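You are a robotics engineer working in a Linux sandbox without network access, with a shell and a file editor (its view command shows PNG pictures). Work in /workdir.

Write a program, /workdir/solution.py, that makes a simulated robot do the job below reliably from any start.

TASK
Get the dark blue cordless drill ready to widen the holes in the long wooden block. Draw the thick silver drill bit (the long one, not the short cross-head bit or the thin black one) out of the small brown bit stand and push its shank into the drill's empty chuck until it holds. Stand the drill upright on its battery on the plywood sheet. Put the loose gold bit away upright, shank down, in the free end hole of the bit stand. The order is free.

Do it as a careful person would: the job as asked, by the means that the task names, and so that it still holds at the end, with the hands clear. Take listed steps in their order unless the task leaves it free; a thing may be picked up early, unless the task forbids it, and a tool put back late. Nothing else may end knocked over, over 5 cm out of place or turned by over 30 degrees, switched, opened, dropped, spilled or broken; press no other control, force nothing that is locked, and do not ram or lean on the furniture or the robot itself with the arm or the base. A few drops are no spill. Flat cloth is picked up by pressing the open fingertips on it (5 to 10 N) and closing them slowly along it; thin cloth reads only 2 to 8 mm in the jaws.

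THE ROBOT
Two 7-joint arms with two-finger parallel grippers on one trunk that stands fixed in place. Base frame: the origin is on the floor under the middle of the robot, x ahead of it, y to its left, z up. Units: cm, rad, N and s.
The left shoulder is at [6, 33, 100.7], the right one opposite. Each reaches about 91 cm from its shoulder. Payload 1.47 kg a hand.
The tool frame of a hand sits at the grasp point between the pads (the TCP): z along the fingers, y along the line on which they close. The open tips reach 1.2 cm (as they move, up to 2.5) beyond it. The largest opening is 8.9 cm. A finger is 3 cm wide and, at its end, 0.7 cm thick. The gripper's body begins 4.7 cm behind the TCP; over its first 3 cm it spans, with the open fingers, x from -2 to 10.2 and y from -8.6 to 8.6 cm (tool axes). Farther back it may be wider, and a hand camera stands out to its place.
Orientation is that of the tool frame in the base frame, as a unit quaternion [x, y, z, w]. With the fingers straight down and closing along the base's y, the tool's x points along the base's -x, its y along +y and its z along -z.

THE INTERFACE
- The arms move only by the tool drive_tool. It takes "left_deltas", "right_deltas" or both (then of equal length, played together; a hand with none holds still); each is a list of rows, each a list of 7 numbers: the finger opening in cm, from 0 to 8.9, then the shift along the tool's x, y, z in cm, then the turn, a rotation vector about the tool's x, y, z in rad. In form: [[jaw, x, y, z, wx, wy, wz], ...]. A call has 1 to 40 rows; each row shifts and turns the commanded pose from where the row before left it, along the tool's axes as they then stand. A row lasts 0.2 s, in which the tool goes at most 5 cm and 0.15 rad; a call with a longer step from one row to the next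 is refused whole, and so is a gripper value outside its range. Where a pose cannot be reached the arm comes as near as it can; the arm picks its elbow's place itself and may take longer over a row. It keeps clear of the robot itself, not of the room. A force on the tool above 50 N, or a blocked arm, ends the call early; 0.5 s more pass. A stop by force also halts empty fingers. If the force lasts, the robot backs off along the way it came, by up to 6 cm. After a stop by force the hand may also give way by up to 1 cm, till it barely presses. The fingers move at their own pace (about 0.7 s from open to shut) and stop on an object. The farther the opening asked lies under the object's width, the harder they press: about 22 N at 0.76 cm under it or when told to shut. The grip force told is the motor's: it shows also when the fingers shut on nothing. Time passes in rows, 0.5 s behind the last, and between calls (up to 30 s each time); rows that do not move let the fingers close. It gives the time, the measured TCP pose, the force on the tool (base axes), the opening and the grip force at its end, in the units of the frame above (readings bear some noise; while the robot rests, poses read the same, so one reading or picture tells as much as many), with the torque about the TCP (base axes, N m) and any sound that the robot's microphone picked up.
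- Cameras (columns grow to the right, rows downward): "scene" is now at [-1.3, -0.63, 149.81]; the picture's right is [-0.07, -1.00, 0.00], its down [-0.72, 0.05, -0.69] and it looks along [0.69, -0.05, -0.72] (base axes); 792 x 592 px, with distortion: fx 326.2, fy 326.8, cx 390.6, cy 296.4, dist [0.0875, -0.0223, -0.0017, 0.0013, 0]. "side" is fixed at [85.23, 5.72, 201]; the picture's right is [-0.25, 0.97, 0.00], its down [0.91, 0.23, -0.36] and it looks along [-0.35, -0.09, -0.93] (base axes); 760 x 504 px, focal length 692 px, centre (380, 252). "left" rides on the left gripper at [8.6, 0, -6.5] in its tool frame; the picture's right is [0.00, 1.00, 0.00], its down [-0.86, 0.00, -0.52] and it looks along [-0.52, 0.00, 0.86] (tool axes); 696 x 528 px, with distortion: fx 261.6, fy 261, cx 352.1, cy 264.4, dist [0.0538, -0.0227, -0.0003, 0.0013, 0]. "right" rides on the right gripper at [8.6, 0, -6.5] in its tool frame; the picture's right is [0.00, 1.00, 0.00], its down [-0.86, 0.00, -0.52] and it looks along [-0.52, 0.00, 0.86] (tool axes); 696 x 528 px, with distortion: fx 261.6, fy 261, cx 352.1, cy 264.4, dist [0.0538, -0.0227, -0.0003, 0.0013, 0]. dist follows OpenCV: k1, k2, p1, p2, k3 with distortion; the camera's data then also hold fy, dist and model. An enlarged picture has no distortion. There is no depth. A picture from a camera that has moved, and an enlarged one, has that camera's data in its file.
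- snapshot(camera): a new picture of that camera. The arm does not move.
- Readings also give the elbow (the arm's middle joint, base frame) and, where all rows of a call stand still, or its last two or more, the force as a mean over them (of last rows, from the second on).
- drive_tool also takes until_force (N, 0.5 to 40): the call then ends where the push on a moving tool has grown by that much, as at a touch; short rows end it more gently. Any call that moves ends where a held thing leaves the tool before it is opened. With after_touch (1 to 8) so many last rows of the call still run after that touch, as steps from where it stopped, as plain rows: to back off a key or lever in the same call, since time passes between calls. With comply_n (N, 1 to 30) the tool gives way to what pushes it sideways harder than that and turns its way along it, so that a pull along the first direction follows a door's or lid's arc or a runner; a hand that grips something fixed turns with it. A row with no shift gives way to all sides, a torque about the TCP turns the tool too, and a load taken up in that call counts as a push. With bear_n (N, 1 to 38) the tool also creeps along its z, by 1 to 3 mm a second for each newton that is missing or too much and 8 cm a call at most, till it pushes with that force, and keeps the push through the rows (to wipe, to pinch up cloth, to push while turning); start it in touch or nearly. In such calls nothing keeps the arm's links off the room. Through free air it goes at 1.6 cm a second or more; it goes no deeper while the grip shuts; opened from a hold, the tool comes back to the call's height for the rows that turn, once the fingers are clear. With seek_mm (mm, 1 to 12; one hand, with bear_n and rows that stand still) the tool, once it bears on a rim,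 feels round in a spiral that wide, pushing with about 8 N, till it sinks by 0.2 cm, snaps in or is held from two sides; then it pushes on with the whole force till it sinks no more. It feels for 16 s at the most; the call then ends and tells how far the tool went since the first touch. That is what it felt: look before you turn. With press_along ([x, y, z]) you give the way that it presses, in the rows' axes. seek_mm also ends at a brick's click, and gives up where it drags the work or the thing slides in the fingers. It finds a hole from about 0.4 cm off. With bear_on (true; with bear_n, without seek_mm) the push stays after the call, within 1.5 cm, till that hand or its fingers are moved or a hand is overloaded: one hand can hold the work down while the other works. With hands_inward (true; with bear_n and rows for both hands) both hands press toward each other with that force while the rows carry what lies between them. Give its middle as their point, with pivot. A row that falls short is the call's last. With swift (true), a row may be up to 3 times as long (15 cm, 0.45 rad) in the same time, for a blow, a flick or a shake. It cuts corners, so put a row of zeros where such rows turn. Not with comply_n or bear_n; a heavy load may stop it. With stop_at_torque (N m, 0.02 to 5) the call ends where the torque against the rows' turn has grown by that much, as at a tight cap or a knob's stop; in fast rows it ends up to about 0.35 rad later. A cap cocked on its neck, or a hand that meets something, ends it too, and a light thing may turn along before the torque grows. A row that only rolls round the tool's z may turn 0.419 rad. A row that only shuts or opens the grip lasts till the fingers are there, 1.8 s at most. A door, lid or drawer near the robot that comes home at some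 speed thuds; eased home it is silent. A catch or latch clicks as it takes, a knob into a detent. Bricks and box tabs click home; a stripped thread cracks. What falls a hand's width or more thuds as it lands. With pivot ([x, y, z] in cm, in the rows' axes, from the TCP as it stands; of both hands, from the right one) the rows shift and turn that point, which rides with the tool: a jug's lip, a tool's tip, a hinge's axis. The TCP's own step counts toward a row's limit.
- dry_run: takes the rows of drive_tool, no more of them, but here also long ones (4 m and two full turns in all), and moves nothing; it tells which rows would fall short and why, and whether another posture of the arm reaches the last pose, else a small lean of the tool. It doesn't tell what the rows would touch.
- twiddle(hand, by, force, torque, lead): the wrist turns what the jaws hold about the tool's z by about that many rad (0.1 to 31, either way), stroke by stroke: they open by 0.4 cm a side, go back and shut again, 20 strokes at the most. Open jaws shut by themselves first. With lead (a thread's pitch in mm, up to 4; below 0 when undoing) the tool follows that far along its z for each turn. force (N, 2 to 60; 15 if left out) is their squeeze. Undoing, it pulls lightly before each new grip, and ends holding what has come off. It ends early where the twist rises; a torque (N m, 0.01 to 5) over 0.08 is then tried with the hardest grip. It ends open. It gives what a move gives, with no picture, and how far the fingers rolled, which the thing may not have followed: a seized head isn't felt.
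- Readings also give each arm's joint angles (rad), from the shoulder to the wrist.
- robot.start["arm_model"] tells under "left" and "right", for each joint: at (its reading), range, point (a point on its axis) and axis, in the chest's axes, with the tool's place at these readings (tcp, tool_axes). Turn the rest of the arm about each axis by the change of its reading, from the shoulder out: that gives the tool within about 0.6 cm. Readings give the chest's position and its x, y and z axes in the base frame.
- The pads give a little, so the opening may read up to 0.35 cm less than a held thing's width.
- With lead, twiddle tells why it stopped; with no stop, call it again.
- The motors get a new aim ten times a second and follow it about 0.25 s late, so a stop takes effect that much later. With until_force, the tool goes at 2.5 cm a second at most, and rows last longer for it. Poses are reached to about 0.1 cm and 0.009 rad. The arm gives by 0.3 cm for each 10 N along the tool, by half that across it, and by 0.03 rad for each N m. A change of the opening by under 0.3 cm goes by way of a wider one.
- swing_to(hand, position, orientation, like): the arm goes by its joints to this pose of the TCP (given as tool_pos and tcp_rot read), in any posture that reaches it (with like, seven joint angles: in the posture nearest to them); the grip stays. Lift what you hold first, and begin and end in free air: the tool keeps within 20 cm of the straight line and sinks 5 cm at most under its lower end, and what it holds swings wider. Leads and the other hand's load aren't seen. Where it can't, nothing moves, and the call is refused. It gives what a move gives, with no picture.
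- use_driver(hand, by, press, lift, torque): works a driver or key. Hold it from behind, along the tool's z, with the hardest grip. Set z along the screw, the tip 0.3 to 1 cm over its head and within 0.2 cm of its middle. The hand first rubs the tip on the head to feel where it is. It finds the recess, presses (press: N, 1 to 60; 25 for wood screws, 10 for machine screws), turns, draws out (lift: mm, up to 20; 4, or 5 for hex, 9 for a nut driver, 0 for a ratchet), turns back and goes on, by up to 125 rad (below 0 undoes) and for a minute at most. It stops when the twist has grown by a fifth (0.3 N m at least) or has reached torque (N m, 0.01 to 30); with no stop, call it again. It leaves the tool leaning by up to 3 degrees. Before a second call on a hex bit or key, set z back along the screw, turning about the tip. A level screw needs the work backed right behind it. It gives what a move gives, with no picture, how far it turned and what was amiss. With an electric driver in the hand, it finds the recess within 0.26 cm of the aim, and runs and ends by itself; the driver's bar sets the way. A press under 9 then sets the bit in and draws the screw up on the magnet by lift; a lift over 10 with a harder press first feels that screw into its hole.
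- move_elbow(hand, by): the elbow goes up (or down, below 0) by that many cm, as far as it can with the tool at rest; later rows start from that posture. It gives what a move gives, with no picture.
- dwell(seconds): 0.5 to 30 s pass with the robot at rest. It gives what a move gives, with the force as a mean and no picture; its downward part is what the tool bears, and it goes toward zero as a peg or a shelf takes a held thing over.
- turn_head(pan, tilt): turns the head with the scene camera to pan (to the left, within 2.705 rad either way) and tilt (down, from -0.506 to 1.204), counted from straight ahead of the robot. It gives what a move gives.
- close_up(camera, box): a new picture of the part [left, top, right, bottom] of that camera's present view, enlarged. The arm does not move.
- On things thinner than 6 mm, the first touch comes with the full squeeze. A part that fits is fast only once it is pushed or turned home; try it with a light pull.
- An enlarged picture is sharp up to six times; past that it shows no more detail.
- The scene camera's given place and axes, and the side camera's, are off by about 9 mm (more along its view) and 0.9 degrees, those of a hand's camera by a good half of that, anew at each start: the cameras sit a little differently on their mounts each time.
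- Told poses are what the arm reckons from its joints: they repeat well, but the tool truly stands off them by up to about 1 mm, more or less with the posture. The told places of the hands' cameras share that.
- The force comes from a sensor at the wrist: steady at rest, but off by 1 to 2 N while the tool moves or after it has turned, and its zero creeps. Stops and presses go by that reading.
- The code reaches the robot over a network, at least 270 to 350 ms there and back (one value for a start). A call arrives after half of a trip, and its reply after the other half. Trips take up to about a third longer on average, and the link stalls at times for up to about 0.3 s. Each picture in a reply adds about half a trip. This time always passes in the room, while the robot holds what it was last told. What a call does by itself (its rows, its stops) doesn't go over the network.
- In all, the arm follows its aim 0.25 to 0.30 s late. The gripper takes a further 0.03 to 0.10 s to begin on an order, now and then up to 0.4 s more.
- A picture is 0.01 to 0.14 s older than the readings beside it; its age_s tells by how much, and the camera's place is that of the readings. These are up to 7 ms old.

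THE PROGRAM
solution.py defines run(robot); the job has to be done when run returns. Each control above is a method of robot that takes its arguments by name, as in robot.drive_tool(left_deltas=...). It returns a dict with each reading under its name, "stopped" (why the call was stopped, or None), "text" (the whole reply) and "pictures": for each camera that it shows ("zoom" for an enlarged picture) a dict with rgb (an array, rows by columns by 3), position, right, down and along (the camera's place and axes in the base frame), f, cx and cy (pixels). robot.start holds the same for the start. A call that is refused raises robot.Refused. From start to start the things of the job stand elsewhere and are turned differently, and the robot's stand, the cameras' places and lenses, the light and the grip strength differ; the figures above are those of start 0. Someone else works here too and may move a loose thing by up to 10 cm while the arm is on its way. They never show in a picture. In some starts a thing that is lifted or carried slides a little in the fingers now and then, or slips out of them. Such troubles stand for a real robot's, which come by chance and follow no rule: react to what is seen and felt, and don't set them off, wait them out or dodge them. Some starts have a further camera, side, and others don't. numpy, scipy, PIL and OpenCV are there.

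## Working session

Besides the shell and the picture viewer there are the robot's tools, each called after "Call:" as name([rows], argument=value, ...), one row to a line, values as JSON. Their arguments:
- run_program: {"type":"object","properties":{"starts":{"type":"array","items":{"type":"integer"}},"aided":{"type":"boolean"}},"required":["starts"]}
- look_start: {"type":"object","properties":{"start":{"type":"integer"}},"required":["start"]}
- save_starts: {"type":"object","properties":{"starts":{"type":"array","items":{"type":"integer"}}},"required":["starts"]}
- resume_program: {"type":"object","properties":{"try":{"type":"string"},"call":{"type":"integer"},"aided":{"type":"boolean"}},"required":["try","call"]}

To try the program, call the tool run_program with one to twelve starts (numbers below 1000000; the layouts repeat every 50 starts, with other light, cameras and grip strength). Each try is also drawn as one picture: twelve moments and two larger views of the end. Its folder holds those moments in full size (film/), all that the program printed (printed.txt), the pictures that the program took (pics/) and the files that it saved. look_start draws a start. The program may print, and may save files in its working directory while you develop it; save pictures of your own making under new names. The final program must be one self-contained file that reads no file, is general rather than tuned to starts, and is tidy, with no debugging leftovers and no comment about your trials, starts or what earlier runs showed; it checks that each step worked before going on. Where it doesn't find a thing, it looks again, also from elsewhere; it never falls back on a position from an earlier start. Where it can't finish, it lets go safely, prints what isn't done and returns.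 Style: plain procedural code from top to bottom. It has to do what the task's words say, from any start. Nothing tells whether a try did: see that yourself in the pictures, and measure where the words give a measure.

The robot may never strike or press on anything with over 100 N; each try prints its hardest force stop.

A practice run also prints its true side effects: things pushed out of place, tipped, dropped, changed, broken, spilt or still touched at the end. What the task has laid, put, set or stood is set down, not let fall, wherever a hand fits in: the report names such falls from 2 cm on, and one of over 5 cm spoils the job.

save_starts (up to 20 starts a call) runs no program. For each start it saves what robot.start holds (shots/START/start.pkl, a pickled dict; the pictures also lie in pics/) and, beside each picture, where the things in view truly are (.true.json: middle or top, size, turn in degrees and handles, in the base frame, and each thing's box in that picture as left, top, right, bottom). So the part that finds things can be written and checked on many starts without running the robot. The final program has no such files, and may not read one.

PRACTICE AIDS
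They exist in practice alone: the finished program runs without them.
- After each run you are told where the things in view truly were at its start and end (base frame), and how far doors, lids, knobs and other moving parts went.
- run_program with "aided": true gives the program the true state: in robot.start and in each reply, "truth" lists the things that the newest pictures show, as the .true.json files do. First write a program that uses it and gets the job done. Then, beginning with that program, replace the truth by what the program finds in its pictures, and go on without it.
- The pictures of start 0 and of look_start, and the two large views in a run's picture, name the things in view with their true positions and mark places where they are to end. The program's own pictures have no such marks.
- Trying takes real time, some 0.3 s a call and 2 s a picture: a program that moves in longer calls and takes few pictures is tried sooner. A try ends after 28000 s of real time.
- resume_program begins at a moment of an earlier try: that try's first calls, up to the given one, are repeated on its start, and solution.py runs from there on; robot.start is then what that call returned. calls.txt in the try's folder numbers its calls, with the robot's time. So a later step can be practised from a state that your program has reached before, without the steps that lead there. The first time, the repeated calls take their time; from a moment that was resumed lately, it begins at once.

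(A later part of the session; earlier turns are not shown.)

```bash
cd /workdir && sed -n 1,420p solution.py
```

```text
"""Stand the drill on the plywood, fit the silver bit into its chuck and put the gold bit away.

Lengths are in cm in the base frame; a pose is a pair (position, rotation matrix).
"""
import itertools

import cv2
import numpy as np
from scipy import ndimage
from scipy.optimize import least_squares, minimize
from scipy.spatial import KDTree
from scipy.spatial.transform import Rotation

UP = np.array([0.0, 0.0, 1.0])
WIDE = 8.9                      # largest finger opening
PINCH = 1.6                     # opening round a thin bit
FINGER_END = 2.45               # tips of nearly shut fingers beyond the TCP
PLYWOOD_THICK = 1.2
BLOCK_HEIGHT = 10.1
RING_HEIGHT, RING_RADIUS = 28.55, 2.45
CHUCK_RISE, CHUCK_REACH = 2.65, 5.85  # the chuck's mouth above and ahead of the ring's middle
BORE_RADIUS = 0.4
STAND_HEIGHT, HOLE_DEPTH, HOLE_RADIUS = 3.4, 2.4, 0.45
SLOTS = (5.25, 1.75, -1.75, -5.25)  # holes along the stand, the free end first
BIT_LENGTH = 9.5
SURVEY_VIEWS = ((15, 0, 73, 180), (-8, -60, 60, 90), (15, 30, 60, 90), (-8, 0, 45, 0),  # y of the aim; yaw, pitch, roll
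                (15, -30, 60, -90), (15, 0, 73, 0), (-8, -90, 55, 0), (15, -90, 45, 0))
EYE = np.array([8.6, 0, -6.5])  # the hand's camera and its axes, in tool axes
EYE_AXES = np.array([[0, -0.8563, -0.5165], [1, 0, 0], [0, -0.5165, 0.8563]])


class Trouble(Exception):
    """A step did not work."""


# ---------------------------------------------------------------- geometry

def unit(v):
    v = np.asarray(v, float)
    return v / np.linalg.norm(v, axis=-1, keepdims=True)


def turn(axis, angle):
    return Rotation.from_rotvec(np.multiply.outer(angle, axis)).as_matrix()


def turn_between(first, second):
    """The rotation vector, in the first frame's axes, that leads to the second."""
    return Rotation.from_matrix(first.T @ second).as_rotvec()


def apply(rotations, vectors):
    return np.einsum('...ij,...j->...i', rotations, vectors)


def heading(yaw):
    return np.stack([np.cos(yaw), np.sin(yaw), np.zeros_like(yaw)], -1)


def yaw_of(v):
    return np.arctan2(v[1], v[0])


def wrap(angle):
    return (angle + np.pi) % (2 * np.pi) - np.pi


def pointing(yaw, pitch, roll=0.0):
    """Tool axes with the fingers toward yaw and pitch below level; without roll the camera is on top."""
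    return Rotation.from_euler('ZYZ', [yaw, np.pi / 2 + pitch, np.pi + roll]).as_matrix()


def between(first, second, step, swing, eased=False):
    """Poses after the first up to the second, evenly spaced or with a gentle start and stop."""
    shift, spin = second[0] - first[0], turn_between(first[1], second[1])
    count = int(max(np.linalg.norm(shift) / step, np.linalg.norm(spin) / swing)) + 1
    parts = np.linspace(0, 1, count + 1)
    if eased:
        parts = (1 - np.cos(np.linspace(0, np.pi, min(count + 10, 40) + 1))) / 2
    return [(first[0] + shift * part, first[1] @ turn(spin, part)) for part in parts[1:]]


# ---------------------------------------------------------------- arm model and clearance

def forward(model, joints):
    """TCP, tool axes, joint points and joint axes for rows of joint angles."""
    joints = np.atleast_2d(joints)
    rotation, shift = np.tile(np.eye(3), (len(joints), 1, 1)), np.zeros((len(joints), 3))
    points, axes = [], []
    for point, axis, angles in zip(model['point'], model['axis'], (joints - model['at']).T):
        points.append(rotation @ point + shift)
        axes.append(rotation @ axis)
        rotation = rotation @ turn(axis, angles)
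        shift = points[-1] - rotation @ point
    return rotation @ model['tcp'] + shift, rotation @ model['tool_axes'].T, np.stack(points, 1), np.stack(axes, 1)


def angle_about(axis, u, v):
    return np.arctan2(np.cross(u, v) @ axis, np.sum(u * v, -1) - (u @ axis) * (v @ axis))


def two_turns(a, b, u, v, sign):
    """Angles about the square axes b and then a that take u to v, and whether there are any."""
    rest = np.sum(u * u, -1) - (v @ a) ** 2 - (u @ b) ** 2
    middle = np.outer(v @ a, a) + np.outer(u @ b, b) + np.outer(sign * np.sqrt(np.maximum(rest, 0)), np.cross(a, b))
    return angle_about(a, middle, v), angle_about(b, u, middle), rest >= 0


def postures(model, pose):
    """Joint angles that reach a pose, sampled over the last joint's range."""
    axis, point = model['axis'], model['point']
    low, high = model['range'].T
    grid = np.meshgrid(np.linspace(low[6], high[6], 120) - model['at'][6], [1, -1], [1, -1])
    q7, wrist_side, shoulder_side = (g.ravel() for g in grid)
    whole, last = pose[1] @ model['tool_axes'], turn(axis[6], q7)
    span = last @ (whole.T @ (point[0] - pose[0]) + model['tcp'] - point[6]) + point[6] - point[5]
    upper, fore = point[0] - point[3], point[5] - point[3]
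    cosine = (upper @ upper + fore @ fore - np.sum(span * span, 1)) / (2 * np.linalg.norm(upper) * np.linalg.norm(fore))
    bend = angle_about(axis[3], upper, fore)
    q4 = np.sign(bend) * np.arccos(np.clip(cosine, -1, 1)) - bend
    q6, q5, solved = two_turns(-axis[5], -axis[4], turn(axis[3], -q4) @ upper - fore, span, wrist_side)
    root = whole @ (turn(axis[3], q4) @ turn(axis[4], q5) @ turn(axis[5], q6) @ last).transpose(0, 2, 1)
    q1, q2, _ = two_turns(axis[0], axis[1], np.tile(axis[2], (len(root), 1)), root @ axis[2], shoulder_side)
    q3 = angle_about(axis[2], axis[1], (turn(axis[0], q1) @ turn(axis[1], q2)).transpose(0, 2, 1) @ root @ axis[1])
    joints = (np.column_stack([q1, q2, q3, q4, q5, q6, q7]) + model['at'] - low) % (2 * np.pi) + low
    return joints[solved & (abs(cosine) < 1) & (joints > low + 0.2).all(1) & (joints < high - 0.2).all(1)]


def follow(model, joints, pose):
    """Least joint motion to a nearby pose, and what is still missing from it."""
    for _ in range(3):
        tcp, tool, points, axes = forward(model, joints)
        miss = np.hstack([(pose[0] - tcp) / 30, np.cross(tool, pose[1][None], axis=1).sum(2) / 2])
        effect = np.concatenate([np.cross(axes, tcp[:, None] - points) / 30, axes], 2)
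        damped = effect.transpose(0, 2, 1) @ effect + 0.002 * np.eye(6)
        joints = joints + (effect @ np.linalg.solve(damped, miss[..., None]))[..., 0]
    return joints, np.linalg.norm(miss, axis=1)


def hand_balls(opening):
    """Balls (x, y, z, radius in tool axes) that cover the gripper and its camera."""
    half = opening / 2
    side = [(x, half + 0.4, z, 0.45) for x in (-1.1, 1.1) for z in (2.0, 0.7, -0.6)]
    side += [(0, half + 0.8, -2, 1.3), (0, half + 2.4, -3.4, 1.1), (0, 4.4 + 0.73 * half, -4.8, 1.0),
             (0, 2.9, -7, 2.7), (0, 2.2, -10, 3.3), (0, 1.4, -13.5, 3.9)]
    middle = [(0, 0, -7, 2.7), (0, 0, -17, 4.6), (0, 0, -21, 4.4), (0, 0, -25.5, 5), (9, 0, -8.3, 2.3), (5.5, 0, -11, 1.3)]
    return np.array(side + [(x, -y, z, r) for x, y, z, r in side] + middle)


def arm_balls(model, joints, opening):
    """Centres and radii of the balls that cover the hand and, with room to spare, the arm."""
    tcp, tool, points, axes = forward(model, joints)
    hand = hand_balls(opening)
    elbow, wrist = points[:, 3], points[:, 5]
    fore = axes[:, 4] * np.sum((elbow - wrist) * axes[:, 4], 1, keepdims=True)
    links = [(elbow, 10), ((elbow + points[:, 0]) / 2, 9), (wrist + fore, 8), (wrist + 0.75 * fore, 8), (wrist + 0.5 * fore, 8)]
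    links += [(wrist + part * fore + side * axes[:, 5], 6.5) for part in (0, 0.25) for side in (-4, 4)]
    centres = np.concatenate([tcp[:, None] + hand[:, :3] @ tool.transpose(0, 2, 1), np.stack([c for c, _ in links], 1)], 1)
    return centres, np.r_[hand[:, 3], [r for _, r in links]]


def room_gap(world, centres, radii, ignore=()):
    """Least distance from balls to the desk and the known things, each an upright box."""
    gap = centres[..., 2] - world['desk'] + np.where(radii < 0.5, 3, 0)
    for name, (top, half, yaw) in world['boxes'].items():
        if name not in ignore:
            local = (centres - top) @ turn(UP, yaw)
            outside = np.concatenate([abs(local[..., :2]) - half, local[..., 2:]], -1)
            gap = np.minimum(gap, np.linalg.norm(np.maximum(outside, 0), axis=-1) + np.minimum(outside.max(-1), 0))
    return (gap - radii).min(-1)


def arm_gap(world, hand, joints, opening, ignore=()):
    """Least distance of an arm in these postures from the room and from the rest of the robot."""
    centres, radii = arm_balls(world['model'][hand], joints, opening)
    other = 'right' if hand == 'left' else 'left'
    others, sizes = arm_balls(world['model'][other], joints_now(world, other), world['read'][other + '_opening'])
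    apart = np.linalg.norm(centres[:, :, None] - others[0], axis=-1) - radii[:, None] - sizes
    neck = np.hypot(centres[..., 0] + 11, centres[..., 1]) - radii - 6
    head = np.linalg.norm(centres - [-6, 0, 152], axis=-1) - radii - 12
    above = centres - world['model'][other]['point'][0]
    shoulder = np.linalg.norm(np.maximum(above, [-np.inf, -np.inf, 0]), axis=-1) - radii - 15
    refused = [20 * (np.linalg.norm(joints - posture, axis=-1) - 0.3) for posture in world['refused']]
    return np.min([room_gap(world, centres, radii, ignore), apart.min((1, 2)), np.min([neck, head, shoulder], (0, 2)), *refused], 0)


def strain(model, joints):
    """How awkward postures are: near joint limits, stretched out, or with the elbow low."""
    low, high = model['range'].T
    near = np.maximum(0.55 - np.minimum(joints - low, high - joints), 0)
    points = forward(model, joints)[2]
    sag = np.maximum(points[:, 0, 2] + 10 - points[:, 3, 2], 0)
    return (25 * (near ** 2).sum(1) + 25 * np.maximum(0.85 - joints[:, 3], 0) ** 2 + 0.3 * joints[:, 2] ** 2
            + 0.05 * sag ** 2 + 100 * (near.max(1) > 0.37))


def rate_path(world, hand, path, opening, ignore, starts):
    """The best of these postures for going straight from pose to pose, and its cost."""
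    model = world['model'][hand]
    if len(starts) == 0:
        return None, np.inf
    starts = starts[np.argsort(strain(model, starts))[:40]]
    joints, gap, worst = starts, arm_gap(world, hand, starts, opening, ignore), strain(model, starts)
    for first, second in zip(path, path[1:]):
        for pose in between(first, second, 3.0, 0.12):
            after, miss = follow(model, joints, pose)
            jerk = np.maximum(abs(after - joints).max(1) - 0.25, 0)
            worst = np.maximum(worst, strain(model, after) + 30 * jerk + 100 * (miss > 0.01))
            joints, gap = after, np.minimum(gap, arm_gap(world, hand, after, opening, ignore))
    change = (starts - joints_now(world, hand)) ** 2
    cost = worst + 2 * np.maximum(2 - gap, 0) ** 2 + 100 * (gap < 0.2) + 0.04 * change.sum(1) + 0.4 * holds(world, hand) * change[:, 4]
    return starts[cost.argmin()], cost.min()


def choose_path(world, hand, options, opening, ignore=(), from_here=False):
    """Of (own cost, path, tag) options, the best as (first posture, path, tag); all None if none is clear."""
    best, least = (None, None, None), 45 if from_here else 90
    balls = hand_balls(opening)
    for own, path, tag in sorted(options, key=lambda option: option[0]):
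        gap = min(room_gap(world, place + balls[:, :3] @ tool.T, balls[:, 3], ignore) for place, tool in path)
        if gap > 0.2 and own + 2 * max(2 - gap, 0) ** 2 < least - 0.3:
            starts = joints_now(world, hand)[None] if from_here else postures(world['model'][hand], path[0])
            start, cost = rate_path(world, hand, path, opening, ignore, starts)
            if own + cost < least:
                best, least = (start, path, tag), own + cost
    return best


# ---------------------------------------------------------------- moving

def joints_now(world, hand):
    return np.array(world['read'][hand + '_joint angles'])


def pose_now(world, hand):
    read = world['read']
    return read[hand + '_tool_pos'] + world['offset'][hand], Rotation.from_quat(read[hand + '_tcp_rot']).as_matrix()


def force_now(world, hand):
    return np.array(world['read'][hand + '_contact_force'])


def play(world, hand, rows, **options):
    """Run rows without their finger opening; tell whether the call was stopped."""
    rows = [[world['jaw'][hand], *map(float, row)] for row in rows]
    for first in range(0, len(rows), 40):
        world['read'] = world['robot'].drive_tool(**{hand + '_deltas': rows[first:first + 40]}, **options)
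        if world['read']['stopped']:
            return True
    return False


def rest(world, hand, rows=2):
    play(world, hand, [np.zeros(6)] * rows)


def set_jaw(world, hand, opening):
    world['jaw'][hand] = opening
    rest(world, hand, 3)
    return world['read'][hand + '_opening']


def glide(world, hand, path, step=3.0, swing=0.1, eased=False, **options):
    """Go straight from pose to pose; tell whether the move was stopped."""
    poses = [pose_now(world, hand)]
    for pose in path:
        poses += between(poses[-1], pose, step, swing, eased)
    rows = [np.r_[a[1].T @ (b[0] - a[0]), turn_between(a[1], b[1])] for a, b in zip(poses, poses[1:])]
    return play(world, hand, rows, **options)


def shift_by(world, hand, shift, step=2.0, **options):
    place, tool = pose_now(world, hand)
    return glide(world, hand, [(place + shift, tool)], step, **options)


def holds(world, hand):
    return world['jaw'][hand] == 0 and world['read'][hand + '_opening'] > 0.3


def travel_gap(world, hand, joints):
    """The arm's clearance in these postures, with that of a bit in its fingers, which is also to stay over the desk."""
    gap = arm_gap(world, hand, joints, world['read'][hand + '_opening'])
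    if hand == 'left' and holds(world, hand):
        tcp, tool = forward(world['model'][hand], joints)[:2]
        ends = tcp + tool @ world['held'][0]
        gap = np.min([gap, room_gap(world, ends[:, None], np.ones(1)), np.maximum(0.5 * ends[:, 0] - 16, 2.5)], 0)
    return gap


def travel(world, hand, goal):
    """Go by the joints to a posture, on a detour where the direct way is not clear; tell whether it got there."""
    model, start = world['model'][hand], joints_now(world, hand)
    low, high = model['range'].T
    random = np.random.default_rng(0)
    ends = travel_gap(world, hand, np.array([start, goal]))
    wanted = np.minimum(np.minimum(ends[0] + 0.3 * np.arange(40), ends[1] + 0.3 * np.arange(40)[::-1]) - 0.5, 9)
    best, least = None, np.inf
    for spread in np.linspace(0, 0.8, 150):
        via = np.clip((start + goal) / 2 + spread * random.normal(size=7), low + 0.25, high - 0.25)
        way = np.vstack([np.linspace(start, via, 20), np.linspace(via, goal, 20)])
        gap = travel_gap(world, hand, way)
        tcp = forward(model, way)[0]
        detour = np.linalg.norm(np.diff(tcp, axis=0), axis=1).sum() - np.linalg.norm(tcp[-1] - tcp[0])
        cost = max((wanted - gap).max(), 0) + spread + 0.03 * detour
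        if cost < least and gap.min() > min(ends.min() - 0.5, 2):
            best, least = way, cost
        if least < spread + 0.3:
            break
    if best is None:
        raise Trouble(f'the {hand} arm has no clear way to its next posture')
    done = 0
    while done < 39:
        for stop in range(39, done, -1):
            tcp, tool = forward(model, best[done:stop + 1])[:2]
            straight = abs(best[done:stop + 1] - np.linspace(best[done], best[stop], len(tcp))).max() < 0.08
            bulge = np.linalg.norm(tcp - np.linspace(tcp[0], tcp[-1], len(tcp)), axis=1).max()
            if straight and bulge < 15 and tcp[:, 2].min() > min(tcp[0, 2], tcp[-1, 2]) - 3:
                break
        try:
            world['read'] = world['robot'].swing_to(hand=hand, position=tcp[-1].tolist(), like=best[stop].tolist(),
                                                    orientation=Rotation.from_matrix(tool[-1]).as_quat().tolist())
        except world['robot'].Refused:
            world['refused'].append(best[stop])
            return False
        if world['read']['stopped']:
            raise Trouble(f'the {hand} arm was stopped on its way')
        done = stop
    return True


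def reach(world, hand, options, opening, ignore=()):
    """Bring the hand to the beginning of the best of these paths; give that path and its tag."""
    world['refused'] = []
    for _ in range(6):
        start, path, tag = choose_path(world, hand, options, opening, ignore)
        if start is None:
            break
        if travel(world, hand, start):
            world['refused'] = []
            return path, tag
    raise Trouble(f'the {hand} arm has no clear way there')


def new_world(robot):
    start = robot.start
    models = {}
    for hand in ('left', 'right'):
        model = {key: np.array(value, float) for key, value in start['arm_model'][hand].items()}
        model['axis'] = unit(model['axis'])
        model['point'] += start['chest position']
        model['tcp'] += start['chest position']
        models[hand] = model
    return {'robot': robot, 'read': start, 'model': models, 'jaw': {'left': WIDE, 'right': WIDE}, 'boxes': {}, 'desk': 75.0,
            'mount': {camera: np.zeros(6) for camera in ('left', 'right', 'scene')}, 'whole': {}, 'refused': [],
            'offset': {'left': np.zeros(3), 'right': np.zeros(3)}, 'fitted': False, 'failures': 0, 'decoys': [],
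            'orders': [order for order in itertools.permutations(range(4)) if order[0] == 0]}


# ---------------------------------------------------------------- pictures

def as_picture(world, camera, shown):
    lens = np.array([[shown['f'], 0, shown['cx'] - 0.5], [0, shown.get('fy', shown['f']), shown['cy'] - 0.5], [0, 0, 1]])
    axes = Rotation.from_matrix(np.column_stack([shown['right'], shown['down'], shown['along']])).as_matrix()
    balls = [arm_balls(world['model'][hand], joints_now(world, hand), world['read'][hand + '_opening']) for hand in world['model']]
    picture = {'camera': camera, 'rgb': np.asarray(shown['rgb'], np.uint8), 'told': (np.array(shown['position'], float), axes),
               'lens': lens, 'dist': np.array(shown.get('dist', np.zeros(5)), float),
               'balls': np.vstack([np.column_stack([centres[0], radii]) for centres, radii in balls])}
    if camera != 'scene':  # keep the tool's place in step with its camera's
        world['offset'][camera] = shown['position'] - axes @ EYE_AXES.T @ EYE - world['read'][camera + '_tool_pos']
    return remount(picture, world['mount'][camera])


def remount(picture, error):
    """Correct the told camera pose by the shift and turn of its mount."""
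    place, axes = picture['told']
    picture['place'], picture['axes'] = place + axes @ error[:3], axes @ turn(error[3:], 1)
    return picture


def project(picture, points):
    local = (points - picture['place']) @ picture['axes']
    depth = np.maximum(local[..., 2], 0.4 * np.hypot(local[..., 0], local[..., 1]) + 1e-6)
    x, y = local[..., 0] / depth, local[..., 1] / depth
    (k1, k2, p1, p2, k3), lens, square = picture['dist'], picture['lens'], x * x + y * y
    swell = 1 + square * (k1 + square * (k2 + square * k3)) + 2 * (p1 * y + p2 * x)
    swell = np.where(square < 4, swell, 1)
    return np.stack([lens[0, 0] * (x * swell + p2 * square) + lens[0, 2], lens[1, 1] * (y * swell + p1 * square) + lens[1, 2]], -1)


def sights(picture, pixels):
    """Lines of sight in the camera's axes."""
    flat = cv2.undistortPoints(np.array(pixels, float).reshape(-1, 1, 2), picture['lens'], picture['dist'])[:, 0]
    return unit(np.column_stack([flat, np.ones(len(flat))]))


def snap(world, camera, point=None, radius=0):
    """A new picture, enlarged round a point if one is given."""
    if point is None:
        world['whole'][camera] = as_picture(world, camera, world['robot'].snapshot(camera=camera)['pictures'][camera])
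        return world['whole'][camera]
    view = dict(world['whole'][camera])
    if camera != 'scene':
        place, tool = pose_now(world, camera)
        view['place'], view['axes'] = place + tool @ EYE, tool @ EYE_AXES
    size = np.array(view['rgb'].shape[1::-1])
    corners = project(view, point + radius * np.vstack([view['axes'].T[:2], -view['axes'].T[:2]]))
    half = np.clip((np.ptp(corners, axis=0) / size).max(), 1 / 6, 1) * size / 2
    middle = np.clip(corners.mean(0), half, size - half)
    box = np.r_[middle - half, middle + half].round().astype(int).tolist()
    return as_picture(world, camera, world['robot'].close_up(camera=camera, box=box)['pictures']['zoom'])


def eye_pose(target, yaw, pitch, roll, distance):
    """The tool pose from which the hand's camera sees a target just clear of the fingers (angles in degrees)."""
    tool = pointing(*np.radians([yaw, pitch, roll]))
    return target - tool @ (EYE + distance * unit([-0.3, 0, 0.95])), tool
```

```bash
cd /workdir && sed -n 420,800p solution.py
```

```text
def sheet_of_points(middle, half, step, across=(1, 0, 0), down=(0, 1, 0)):
    """A grid of points in a plane, level unless other directions are given for its columns and rows."""
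    columns, rows = (step * np.arange(-round(h / step), round(h / step) + 1) for h in half)
    return middle + np.multiply.outer(rows, down)[:, None] + np.multiply.outer(columns, across)


def colours(picture, points, unhidden=False):
    """The colours seen at a grid of points; NaN outside the picture and, if asked, where the robot hides them."""
    rgb = picture['rgb'].astype(np.float32)
    if unhidden:
        rows, columns = np.mgrid[2:rgb.shape[0]:4, 2:rgb.shape[1]:4]
        offsets, radii = (picture['balls'][:, :3] - picture['place']) @ picture['axes'], np.maximum(picture['balls'][:, 3] + 0.3, 1.2)
        reach = np.sqrt(np.maximum((offsets ** 2).sum(1) - radii ** 2, 0))
        in_front = (reach > 2) & (reach < np.linalg.norm(points - picture['place'], axis=-1).max())
        hit = ((sights(picture, np.dstack([columns, rows])) @ offsets.T > reach) & in_front).any(1)
        rgb[cv2.resize(hit.reshape(rows.shape).astype(np.uint8), rgb.shape[1::-1]) > 0] = np.nan
    return cv2.remap(rgb, project(picture, points).astype(np.float32), None, cv2.INTER_LINEAR, borderValue=(np.nan,) * 3)


def look_from(world, target, yaw, dip, distance, radius):
    """An enlarged picture by the left hand, looking as nearly as it can toward yaw and down by dip degrees."""
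    wanted = pointing(yaw, np.radians(dip))[:, 2]
    options = []
    for angles in itertools.product(range(0, 360, 15), range(0, 91, 15), (0, 90, 180, 270)):
        place, tool = eye_pose(target, *angles, distance)
        options.append((100 * (1 - unit(target - place - tool @ EYE) @ wanted), [(place, tool)], None))
    reach(world, 'left', options, world['read']['left_opening'])
    rest(world, 'left', 1)
    return snap(world, 'left', target, radius)


# ---------------------------------------------------------------- camera mounts

def landmarks(picture, height):
    """Lines of sight and descriptors of features, found in the picture as it would look from above."""
    points = sheet_of_points(np.array([60, 5, height]), (45, 75), 0.15)
    grey = colours(picture, points, True).mean(2)
    usable = cv2.erode(np.isfinite(grey).astype(np.uint8), np.ones((15, 15)))
    grey = np.log(np.nan_to_num(grey, nan=100) + 30)
    grey = np.clip(128 + 400 * (grey - cv2.GaussianBlur(grey, None, 15)), 0, 255).astype(np.uint8)
    spots, looks = cv2.SIFT_create(2500).detectAndCompute(grey, usable)
    places = points[0, 0] + 0.15 * np.array([(spot.pt[0] - 0.25, spot.pt[1] - 0.25, 0) for spot in spots])
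    return unit(places - picture['place']) @ picture['axes'], looks


def meeting(first, first_sights, second, second_sights):
    """Where pairs of lines of sight meet, and by what angle they miss each other."""
    a, b, base = first_sights @ first['axes'].T, second_sights @ second['axes'].T, second['place'] - first['place']
    normal = np.cross(a, b)
    size = np.linalg.norm(normal, axis=1)
    far_a, far_b = (np.sum(np.cross(base, v) * normal, 1) / size ** 2 for v in (b, a))
    return first['place'] + a * far_a[:, None], normal @ base / size / np.hypot(far_a, far_b)


def calibrate(world, pictures):
    """Find how the cameras sit on their mounts, and the desk's height, from features seen in several pictures."""
    marks = [landmarks(picture, world['desk'] + PLYWOOD_THICK) for picture in pictures]
    pairs = []
    for i, j in itertools.combinations(range(len(pictures)), 2):
        found = cv2.BFMatcher().knnMatch(marks[i][1], marks[j][1], k=2)
        found = np.array([(m.queryIdx, m.trainIdx) for m, n in found if m.distance < 0.75 * n.distance], int).reshape(-1, 2)
        a, b = marks[i][0][found[:, 0]], marks[j][0][found[:, 1]]
        points, miss = meeting(pictures[i], a, pictures[j], b)
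        sound = (abs(miss) < 0.05) & (points[:, 2] > -20) & (points[:, 2] < 110)
        pairs.append((pictures[i], a[sound], pictures[j], b[sound]))

    def misses(errors):
        world['mount'].update(left=errors[:6], scene=errors[6:])
        for picture in pictures:
            remount(picture, world['mount'][picture['camera']])
        return np.concatenate([meeting(*pair)[1] for pair in pairs])

    errors = np.zeros(12)
    for slack in (0.01, 0.003, 0.001):
        errors = least_squares(misses, errors, loss='cauchy', f_scale=slack, x_scale=np.tile([1, 1, 1, 0.02, 0.02, 0.02], 2)).x
    heights = np.concatenate([meeting(*pair)[0][:, 2] for pair in pairs])[abs(misses(errors)) < 0.002]
    common = max(np.arange(60, 90, 0.1), key=lambda level: np.sum(abs(heights - level) < 0.3))
    world['desk'] = np.median(heights[abs(heights - common) < 0.4]) - PLYWOOD_THICK


# ---------------------------------------------------------------- finding things

def ramp(value, zero, one):
    return np.clip((value - zero) / (one - zero), 0, 1)


def tint(rgb):
    """Lightness, redness and yellowness as logarithms."""
    red, green, blue = np.moveaxis(np.log(rgb + 8), -1, 0)
    return np.stack([(red + green + blue) / 3, red - green, green - blue], -1)


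def desk_tint(world, pictures):
    """The grey of the desk as one camera sees it; all colours are judged against it."""
    points = sheet_of_points(np.array([65, 15, world['desk']]), (25, 45), 0.5)
    seen = np.vstack([tint(colours(picture, points, True)).reshape(-1, 3) for picture in pictures])
    seen = seen[seen[:, 0] > np.nanpercentile(seen[:, 0], 90) - 0.5]
    return np.median(seen[seen[:, 2] < np.percentile(seen[:, 2], 15) + 0.06], 0)


def shade(world, picture, points, kind, unhidden=True):
    """How much each point looks like a kind of surface, from 0 to 1."""
    light, red, yellow = np.moveaxis(tint(colours(picture, points, unhidden)) - world['grey'][picture['camera']], -1, 0)
    return {'dark': ramp(light, -0.4, -0.9),
            'black': ramp(light, -0.9, -1.4),
            'red': ramp(red, 0.5, 0.8),
            'desk': ramp(abs(yellow), 0.2, 0.1) * ramp(light, -0.7, -0.4),
            'pale wood': ramp(yellow, 0.05, 0.11) * ramp(light, -0.6, -0.35),
            'brown': ramp(red, 0.09, 0.15) * ramp(light, -1.0, -0.7),
            'orange': ramp(red, 0.12, 0.25) * ramp(yellow, 0.3, 0.55) * ramp(light, -1.4, -1.0),
            'gold': ramp(red, 0.03, 0.1) * ramp(yellow, 0.22, 0.38),
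            'silver': ramp(abs(yellow), 0.25, 0.15) * ramp(light, -1.3, -0.9),
            'violet': ramp(yellow, -0.25, -0.36)}[kind]


def agreed(world, pictures, points, kind, power=2):
    """The shade of points over all pictures that show them; only what truly lies at the points agrees."""
    shades = np.array([shade(world, picture, points, kind) for picture in pictures])
    return (np.nansum(shades, 0) / np.maximum(np.isfinite(shades).sum(0), np.sqrt(len(pictures)))) ** power


def patch(u, v, half_length, half_width, rim=0):
    """Weights that average over a rectangle, less the average over a rim round it."""
    step = np.hypot(u[0, 1] - u[0, 0], v[0, 1] - v[0, 0])
    beyond = np.maximum(abs(u) - half_length, abs(v) - half_width)
    inner = ramp(beyond, step / 2, -step / 2)
    outer = ramp(beyond - rim, step / 2, -step / 2) - inner
    return inner / inner.sum() - outer / max(outer.sum(), 1e-9)


def hoop(u, v, radius, width):
    """Weights that average along a circle."""
    weights = np.exp(-0.5 * ((np.hypot(u, v) - radius) / width) ** 2)
    return weights / weights.sum()


def best_fit(points, layers, size, yaws):
    """Place, yaw and score of the best fit of a pattern; a layer is a map and a function that gives its weights."""
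    step = np.linalg.norm(points[0, 1] - points[0, 0])
    near = sheet_of_points(np.zeros(3), (size, size), step)
    best = (None, None, -np.inf)
    for yaw in yaws:
        u, v = near @ heading(yaw), near @ heading(yaw + np.pi / 2)
        score = sum(cv2.filter2D(np.float32(layer), -1, weights(u, v), borderType=cv2.BORDER_CONSTANT) for layer, weights in layers)
        if score.max() > best[2]:
            best = (points.reshape(-1, 3)[score.argmax()], yaw, score.max())
    return best


def work_area(world, height, step):
    return sheet_of_points(np.array([62, 0, world['desk'] + height]), (38, 66), step)


def find_fixtures(world, pictures):
    """Note the wooden block and the clamp as obstacles, and the spots with room to set the drill or a bit down."""
    points = work_area(world, BLOCK_HEIGHT, 0.4)
    holes = (agreed(world, pictures, points, 'dark'), lambda u, v: hoop(abs(u) - 7.6, v, 0, 0.4) - hoop(abs(u) - 7.6, v, 1.8, 0.4))
    wood = (agreed(world, pictures, points, 'pale wood'), lambda u, v: patch(u, v, 17, 4))
    top, yaw, score = best_fit(points, [holes, wood], 18, np.radians(np.arange(0, 180, 3)))
    if score < 1.15:
        raise Trouble('the wooden block is not in sight')
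    world['boxes']['block'] = (top, np.array([19.6, 5.7]), yaw)
    points = work_area(world, 6, 0.4)
    clamp = (agreed(world, pictures, points, 'violet'), lambda u, v: patch(u, v, 5, 1))
    top, yaw, score = best_fit(points, [clamp], 6, np.radians(np.arange(0, 180, 10)))
    if score > 0.1:
        world['boxes']['clamp'] = (top + 3 * UP, np.array([9, 2.5]), yaw)
    points = work_area(world, PLYWOOD_THICK, 1)
    sheet = np.uint8(ndimage.binary_opening(agreed(world, pictures, points, 'pale wood') > 0.3, iterations=8))
    sheet = cv2.fillConvexPoly(sheet, cv2.convexHull(cv2.findNonZero(sheet)), 1) if sheet.any() else sheet
    roomy = (ndimage.distance_transform_edt(np.pad(sheet, 1))[1:-1, 1:-1] > 23) & (room_gap(world, points[..., None, :] + 7 * UP, np.zeros(1)) > 9.9)
    if not roomy.any():
        raise Trouble('the plywood sheet is not in sight')
    world['spots'], world['plywood'] = points[roomy], KDTree(points[sheet > 0, :2])
    points = work_area(world, 0, 1)
    bare = np.vstack([points[ndimage.binary_erosion(agreed(world, pictures, points, 'desk') > 0.4, iterations=9)], world['spots']])
    world['bare'] = bare[bare[:, 0] < max(62, bare[:, 0].min() + 3)]


def surface_under(world, points):
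    """The height of the desk, the plywood, the block or the bit stand under points."""
    height = world['desk'] + PLYWOOD_THICK * (world['plywood'].query(points[..., :2])[0] < 0.8)
    for top, half, yaw in (world['boxes'][name] for name in ('block', 'stand') if name in world['boxes']):
        height = np.where((abs((points - top) @ turn(UP, yaw))[..., :2] < half).all(-1), top[2], height)
    return height


def find_ring(world, pictures, near, doubt):
    """The exact middle of the drill's orange ring, or None."""
    points = sheet_of_points(near, (doubt + 4, doubt + 4), 0.04)
    orange = np.nansum([shade(world, picture, points, 'orange', False) for picture in pictures], 0) / len(pictures)
    place, _, score = best_fit(points, [(orange, lambda u, v: hoop(u, v, RING_RADIUS, 0.1) - hoop(u, v, 3.4, 0.2))], 4, [0.0])
    return place if score > 0.035 and np.linalg.norm(place - near) < doubt else None


def find_drill(world, pictures):
    """The middle of the upright drill's orange ring and the yaw of its chuck, or None."""
    fits = []
    for base in (0, PLYWOOD_THICK):
        points = work_area(world, base + RING_HEIGHT, 0.4)
        ring = (agreed(world, pictures, points, 'orange', 1), lambda u, v: 2 * (hoop(u, v, RING_RADIUS, 0.25) - hoop(u, v, 4, 0.4)))
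        body = (agreed(world, pictures, points - 3 * UP, 'dark'), lambda u, v: patch(u, v, 1.5, 1.5) / 2)
        handle = (agreed(world, pictures, points - 16 * UP, 'dark'), lambda u, v: patch(u, v, 1, 1) / 2)
        battery = (agreed(world, pictures, points - 22.6 * UP, 'dark'), lambda u, v: patch(u - 2, v, 6, 3.5, 1))
        chuck = (agreed(world, pictures, points + CHUCK_RISE * UP, 'dark'), lambda u, v: patch(u - 4.2, v, 1.6, 1.3, 1) / 2)
        ground = (1 - agreed(world, pictures, points - RING_HEIGHT * UP, 'dark'), lambda u, v: hoop(u - 2, v, 10.5, 0.7))
        fits.append(best_fit(points, [ring, body, handle, battery, chuck, ground], 14, np.radians(np.arange(0, 360, 4))))
    place, yaw, score = max(fits, key=lambda fit: fit[2])
    ring = find_ring(world, pictures, np.r_[place[:2], surface_under(world, place) + RING_HEIGHT], 2)
    return (ring, yaw) if score > 2.2 and ring is not None else None


def fit_stand(world, pictures, points, yaws):
    """The middle of the stand's top among level points at its height and the yaw of its row of holes, or None."""
    top = (agreed(world, pictures, points, 'brown'), lambda u, v: patch(u, v, 7, 3, 1.2))
    place, yaw, score = best_fit(points, [top], 9.5, yaws)
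    return (place, yaw) if score > 0.45 else None


def find_stand(world, pictures):
    return fit_stand(world, pictures, work_area(world, STAND_HEIGHT, 0.4), np.radians(np.arange(0, 180, 6)))


def stand_has_moved(world, picture):
    """Whether the desk shows where the stand's top should be."""
    middle, yaw = world['stand']
    top = sheet_of_points(middle, (6.6, 2.6), 0.2, heading(yaw), heading(yaw + np.pi / 2))
    return np.mean(shade(world, picture, top, 'desk') > 0.5) > 0.15


def read_stand(world, pictures, middle, yaw):
    """For each slot, how much it looks empty, like the thin black bit and like the red-banded cross-head bit."""
    side, above = pictures[0], pictures[-1]
    looks = []
    for along in SLOTS:
        hole = middle + along * heading(yaw)
        column = sheet_of_points(hole + 3.5 * UP, (0.6, 3), 0.05, heading(yaw), UP)
        empty = shade(world, above, sheet_of_points(hole, (0.25, 0.25), 0.05), 'black', False)
        black, red = (np.nan_to_num(shade(world, side, column, kind, False)) for kind in ('black', 'red'))
        looks.append([np.nan_to_num(empty).mean(), black.max(1).mean(), 8 * red.mean()])
    return np.array(looks)


def gold_stands_in(world, picture, hole, yaw):
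    """Whether golden flutes rise over a hole of the stand."""
    flutes = sheet_of_points(hole + 3.8 * UP, (0.7, 2.8), 0.05, heading(yaw), UP)
    return np.nan_to_num(shade(world, picture, flutes, 'gold', False)).max(1).mean() > 0.8


def find_hole(picture, points, radius):
    """The middle of a round dark opening in a sheet of points, or None."""
    step = np.linalg.norm(points[0, 1] - points[0, 0])
    light = cv2.GaussianBlur(np.log(np.nan_to_num(colours(picture, points).mean(2)) + 2), None, 0.025 / step)
    ways = heading(np.radians(np.arange(0, 360, 15)))[:, :2] / step
    outside, inside = (np.array([ndimage.shift(light, (radius + side) * way, order=1, mode='nearest') for way in ways])
                       for side in (0.05, -0.05))
    score = np.sqrt(np.maximum(outside - inside, 0)).mean(0)
    return points.reshape(-1, 3)[score.argmax()] if score.max() > 0.7 else None


def locate_hole(pictures, points, radius):
    """Where the lines of sight to an opening cross, or None if they do not."""
    seen = [(find_hole(picture, points, radius), picture['place']) for picture in pictures]
    seen = np.array([(point, unit(point - eye)) for point, eye in seen if point is not None])
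    if len(seen) < 2:
        return None
    across = np.eye(3) - seen[:, 1, :, None] * seen[:, 1, None]
    place = np.linalg.lstsq(across.sum(0), apply(across, seen[:, 0]).sum(0), rcond=None)[0]
    return place if np.linalg.norm(apply(across, place - seen[:, 0]), axis=1).max() < 0.15 else None


def bit_maps(world, pictures, points, kind):
    """For each picture, how much level points stand out like a gold or silver bit's body, and like its flutes."""
    step = np.linalg.norm((points[0, 1] - points[0, 0])[:2])
    maps = []
    for picture in pictures:
        rgb, metal = np.nan_to_num(colours(picture, points)), shade(world, picture, points, kind)
        excess = tint(rgb) - tint(np.float32(cv2.medianBlur(np.uint8(rgb), 2 * int(1.5 / step) + 1)))
        odd = np.where(np.isnan(metal), np.nan, ramp(np.linalg.norm(excess * [1, 2, 2], axis=-1), 0.05, 0.25))
        if kind == 'gold':
            maps.append([odd, metal * ramp(excess[..., 2], 0.03, 0.18)])
        else:
            maps.append([odd * metal, metal * ramp(cv2.cornerMinEigenVal(excess[..., 0], int(0.8 / step)) / step ** 2, 0, 0.06)])
    return np.array(maps)


def fit_bit(world, pictures, points, kind, yaws, possible=True):
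    """The middle of a level gold or silver bit among the possible points at its height, its yaw and a score."""
    maps = bit_maps(world, pictures, points, kind)
    body, flutes = possible * np.nansum(maps, 0) / np.maximum(np.isfinite(maps).sum(0), len(pictures) / 2) / 2
    whole = lambda u, v: patch(u, v, 4.7, 0.3) - patch(u, abs(v) - 1, 4.7, 0.25) / 2 - patch(abs(u) - 5.6, v, 0.5, 0.3) / 2
    found = best_fit(points, [(body, whole), (flutes, lambda u, v: patch(u + 1.5, v, 3.2, 0.3, 0.6))], 6.5, yaws)
    return found


def fit_standing_bit(world, pictures, feet, possible):
    """The foot of an upright gold bit among the possible points of a surface, None for its yaw, and a score."""
    column = np.mean([bit_maps(world, pictures, feet + height * UP, 'gold')[:, 1] for height in (3.8, 4.8, 5.8, 6.8, 8.4)], 0)
    score = 1.4 * possible * cv2.blur((np.nansum(np.sqrt(column), 0) / np.maximum(np.isfinite(column).sum(0), 2.3)) ** 2, (3, 3))
    return feet.reshape(-1, 3)[score.argmax()], None, score.max()


def find_loose_bit(world, pictures, kind):
    """The middle and yaw of a lying bit, or the foot of a standing one with None for its yaw; None if there is neither."""
    ground = sheet_of_points(np.array([62, 10, 0]), (30, 65), 0.18)
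    surface, fits = surface_under(world, ground), []
    for height in np.unique(surface):
        beyond = 0.18 * ndimage.distance_transform_edt(surface != height)
        part = ndimage.find_objects(np.uint8(beyond < 7))[0]
        points, possible = ground[part] + height * UP, beyond[part] < 4
        for decoy in world['decoys']:
            possible &= np.linalg.norm(points - decoy, axis=-1) > 3
        fits.append(fit_bit(world, pictures, points + 0.35 * UP, kind, np.radians(np.arange(0, 360, 5)), possible))
        if kind == 'gold':
            free = (beyond[part] == 0) & (room_gap(world, points[..., None, :] + 3 * UP, np.ones(1), [0, 'stand']) > 0)
            fits.append(fit_standing_bit(world, pictures, points, possible & free))
    place, yaw, score = max(fits, key=lambda fit: fit[2])
    if score > 0.42:
        return place, yaw
    world['decoys'] = []
    return None


def toward_shank(picture, middle, yaw):
    """The direction from a lying bit's middle to its smooth end, or None if neither end shows flutes."""
    ways = (heading(yaw), -heading(yaw))
    ends = [tint(colours(picture, sheet_of_points(middle + 3.2 * way, (1, 0.2), 0.05, way, np.cross(UP, way)))) for way in ways]
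    ripples = [np.nan_to_num(end.std(1), nan=1).mean() for end in ends]
    return ways[np.argmin(ripples)] if max(ripples) > 0.05 else None


def find_held_bit(pictures, poses, end, way):
    """The shank's end and direction (tool axes) of the bit in the fingers, from what differs between two pictures."""
    sight = unit(poses[0][0] - pictures[0]['place']) @ poses[0][1]
    if abs(sight[1]) < 0.25 or np.isnan(colours(pictures[-1], (poses[-1][0] + poses[-1][1] @ end)[None, None], True)).any():
        return None
    flat = sheet_of_points(np.array([end[0], end[2], 0]), (7, 7), 0.04)
    changes = []
    for place, tool in poses:
        first, second = (tint(cv2.blur(colours(picture, place + flat[..., [0, 2, 1]] @ tool.T), (3, 3))) for picture in pictures)
        changes.append(ramp(np.linalg.norm((first - second) * [1, 2, 2], axis=-1), 0.05, 0.12))
    moving = np.nan_to_num(np.min(changes, 0)) * ((abs(flat[..., 0]) > 1.6) | (flat[..., 1] > FINGER_END))
    broadside = np.linalg.norm(np.cross(sight, way))
    half, rim = 0.33 * broadside / abs(sight[1]), 0.33 * abs(sight @ way) / broadside
    shank = lambda u, v: patch(u + 2, v, 2, half) - patch(u + 1.5, abs(v) - half - 0.37, 1.5, 0.33) - patch(u - 0.6, v, 0.6, half) / 3
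    place, yaw, score = best_fit(flat, [(moving, shank)], 4.4, yaw_of(way[[0, 2]]) + np.radians(np.arange(-45, 46)))
    way = heading(yaw)[[0, 2, 1]]
    return (place[[0, 2, 1]] - rim * way, way) if score > 0.6 else None


# ---------------------------------------------------------------- keeping track of things

def park(world, hand):
    side = 1 if hand == 'left' else -1
    reach(world, hand, [(0, [(np.array([30.0, 52 * side, 118]), pointing(-0.9 * side, 0.7))], None)], WIDE)


def note_drill(world, ring, yaw, doubt=0.0):
    world['drill'] = (ring, yaw)
    world['boxes']['drill'] = (ring + 1.5 * heading(yaw) + 4.6 * UP, np.array([4.5, 3.2]) + doubt, yaw)
    world['boxes']['battery'] = (ring + 2.3 * heading(yaw) - 21 * UP, np.array([6.5, 3.8]), yaw)
    if world['fitted']:
        world['boxes']['fitted bit'] = (ring + 9.5 * heading(yaw) + 3.3 * UP, np.array([3.8, 0.8]) + doubt, yaw)


def note_stand(world, middle, yaw, heights=(BIT_LENGTH - HOLE_DEPTH,) * 4):
    world['stand'] = (middle, yaw)
    world['boxes']['stand'] = (middle, np.array([7, 3]), yaw)
    for slot, (along, height) in enumerate(zip(SLOTS, heights)):
        world['boxes'][slot] = (middle + along * heading(yaw) + height * UP, np.array([0.3, 0.3]), yaw)


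def look_around(world):
    """Pictures of the whole desk from all round, taken from above everything that may stand on it."""
    world['boxes']['unseen'] = (np.array([78, 0, 110]), np.array([40, 90]), 0.0)
    pictures = []
    for side, *angles in SURVEY_VIEWS:
        aim = np.array([58, side + (0, 6, -6)[world['failures'] % 3], 76])
        try:
            reach(world, 'left', [(0, [eye_pose(aim, *angles, 58)], None)], WIDE)
```

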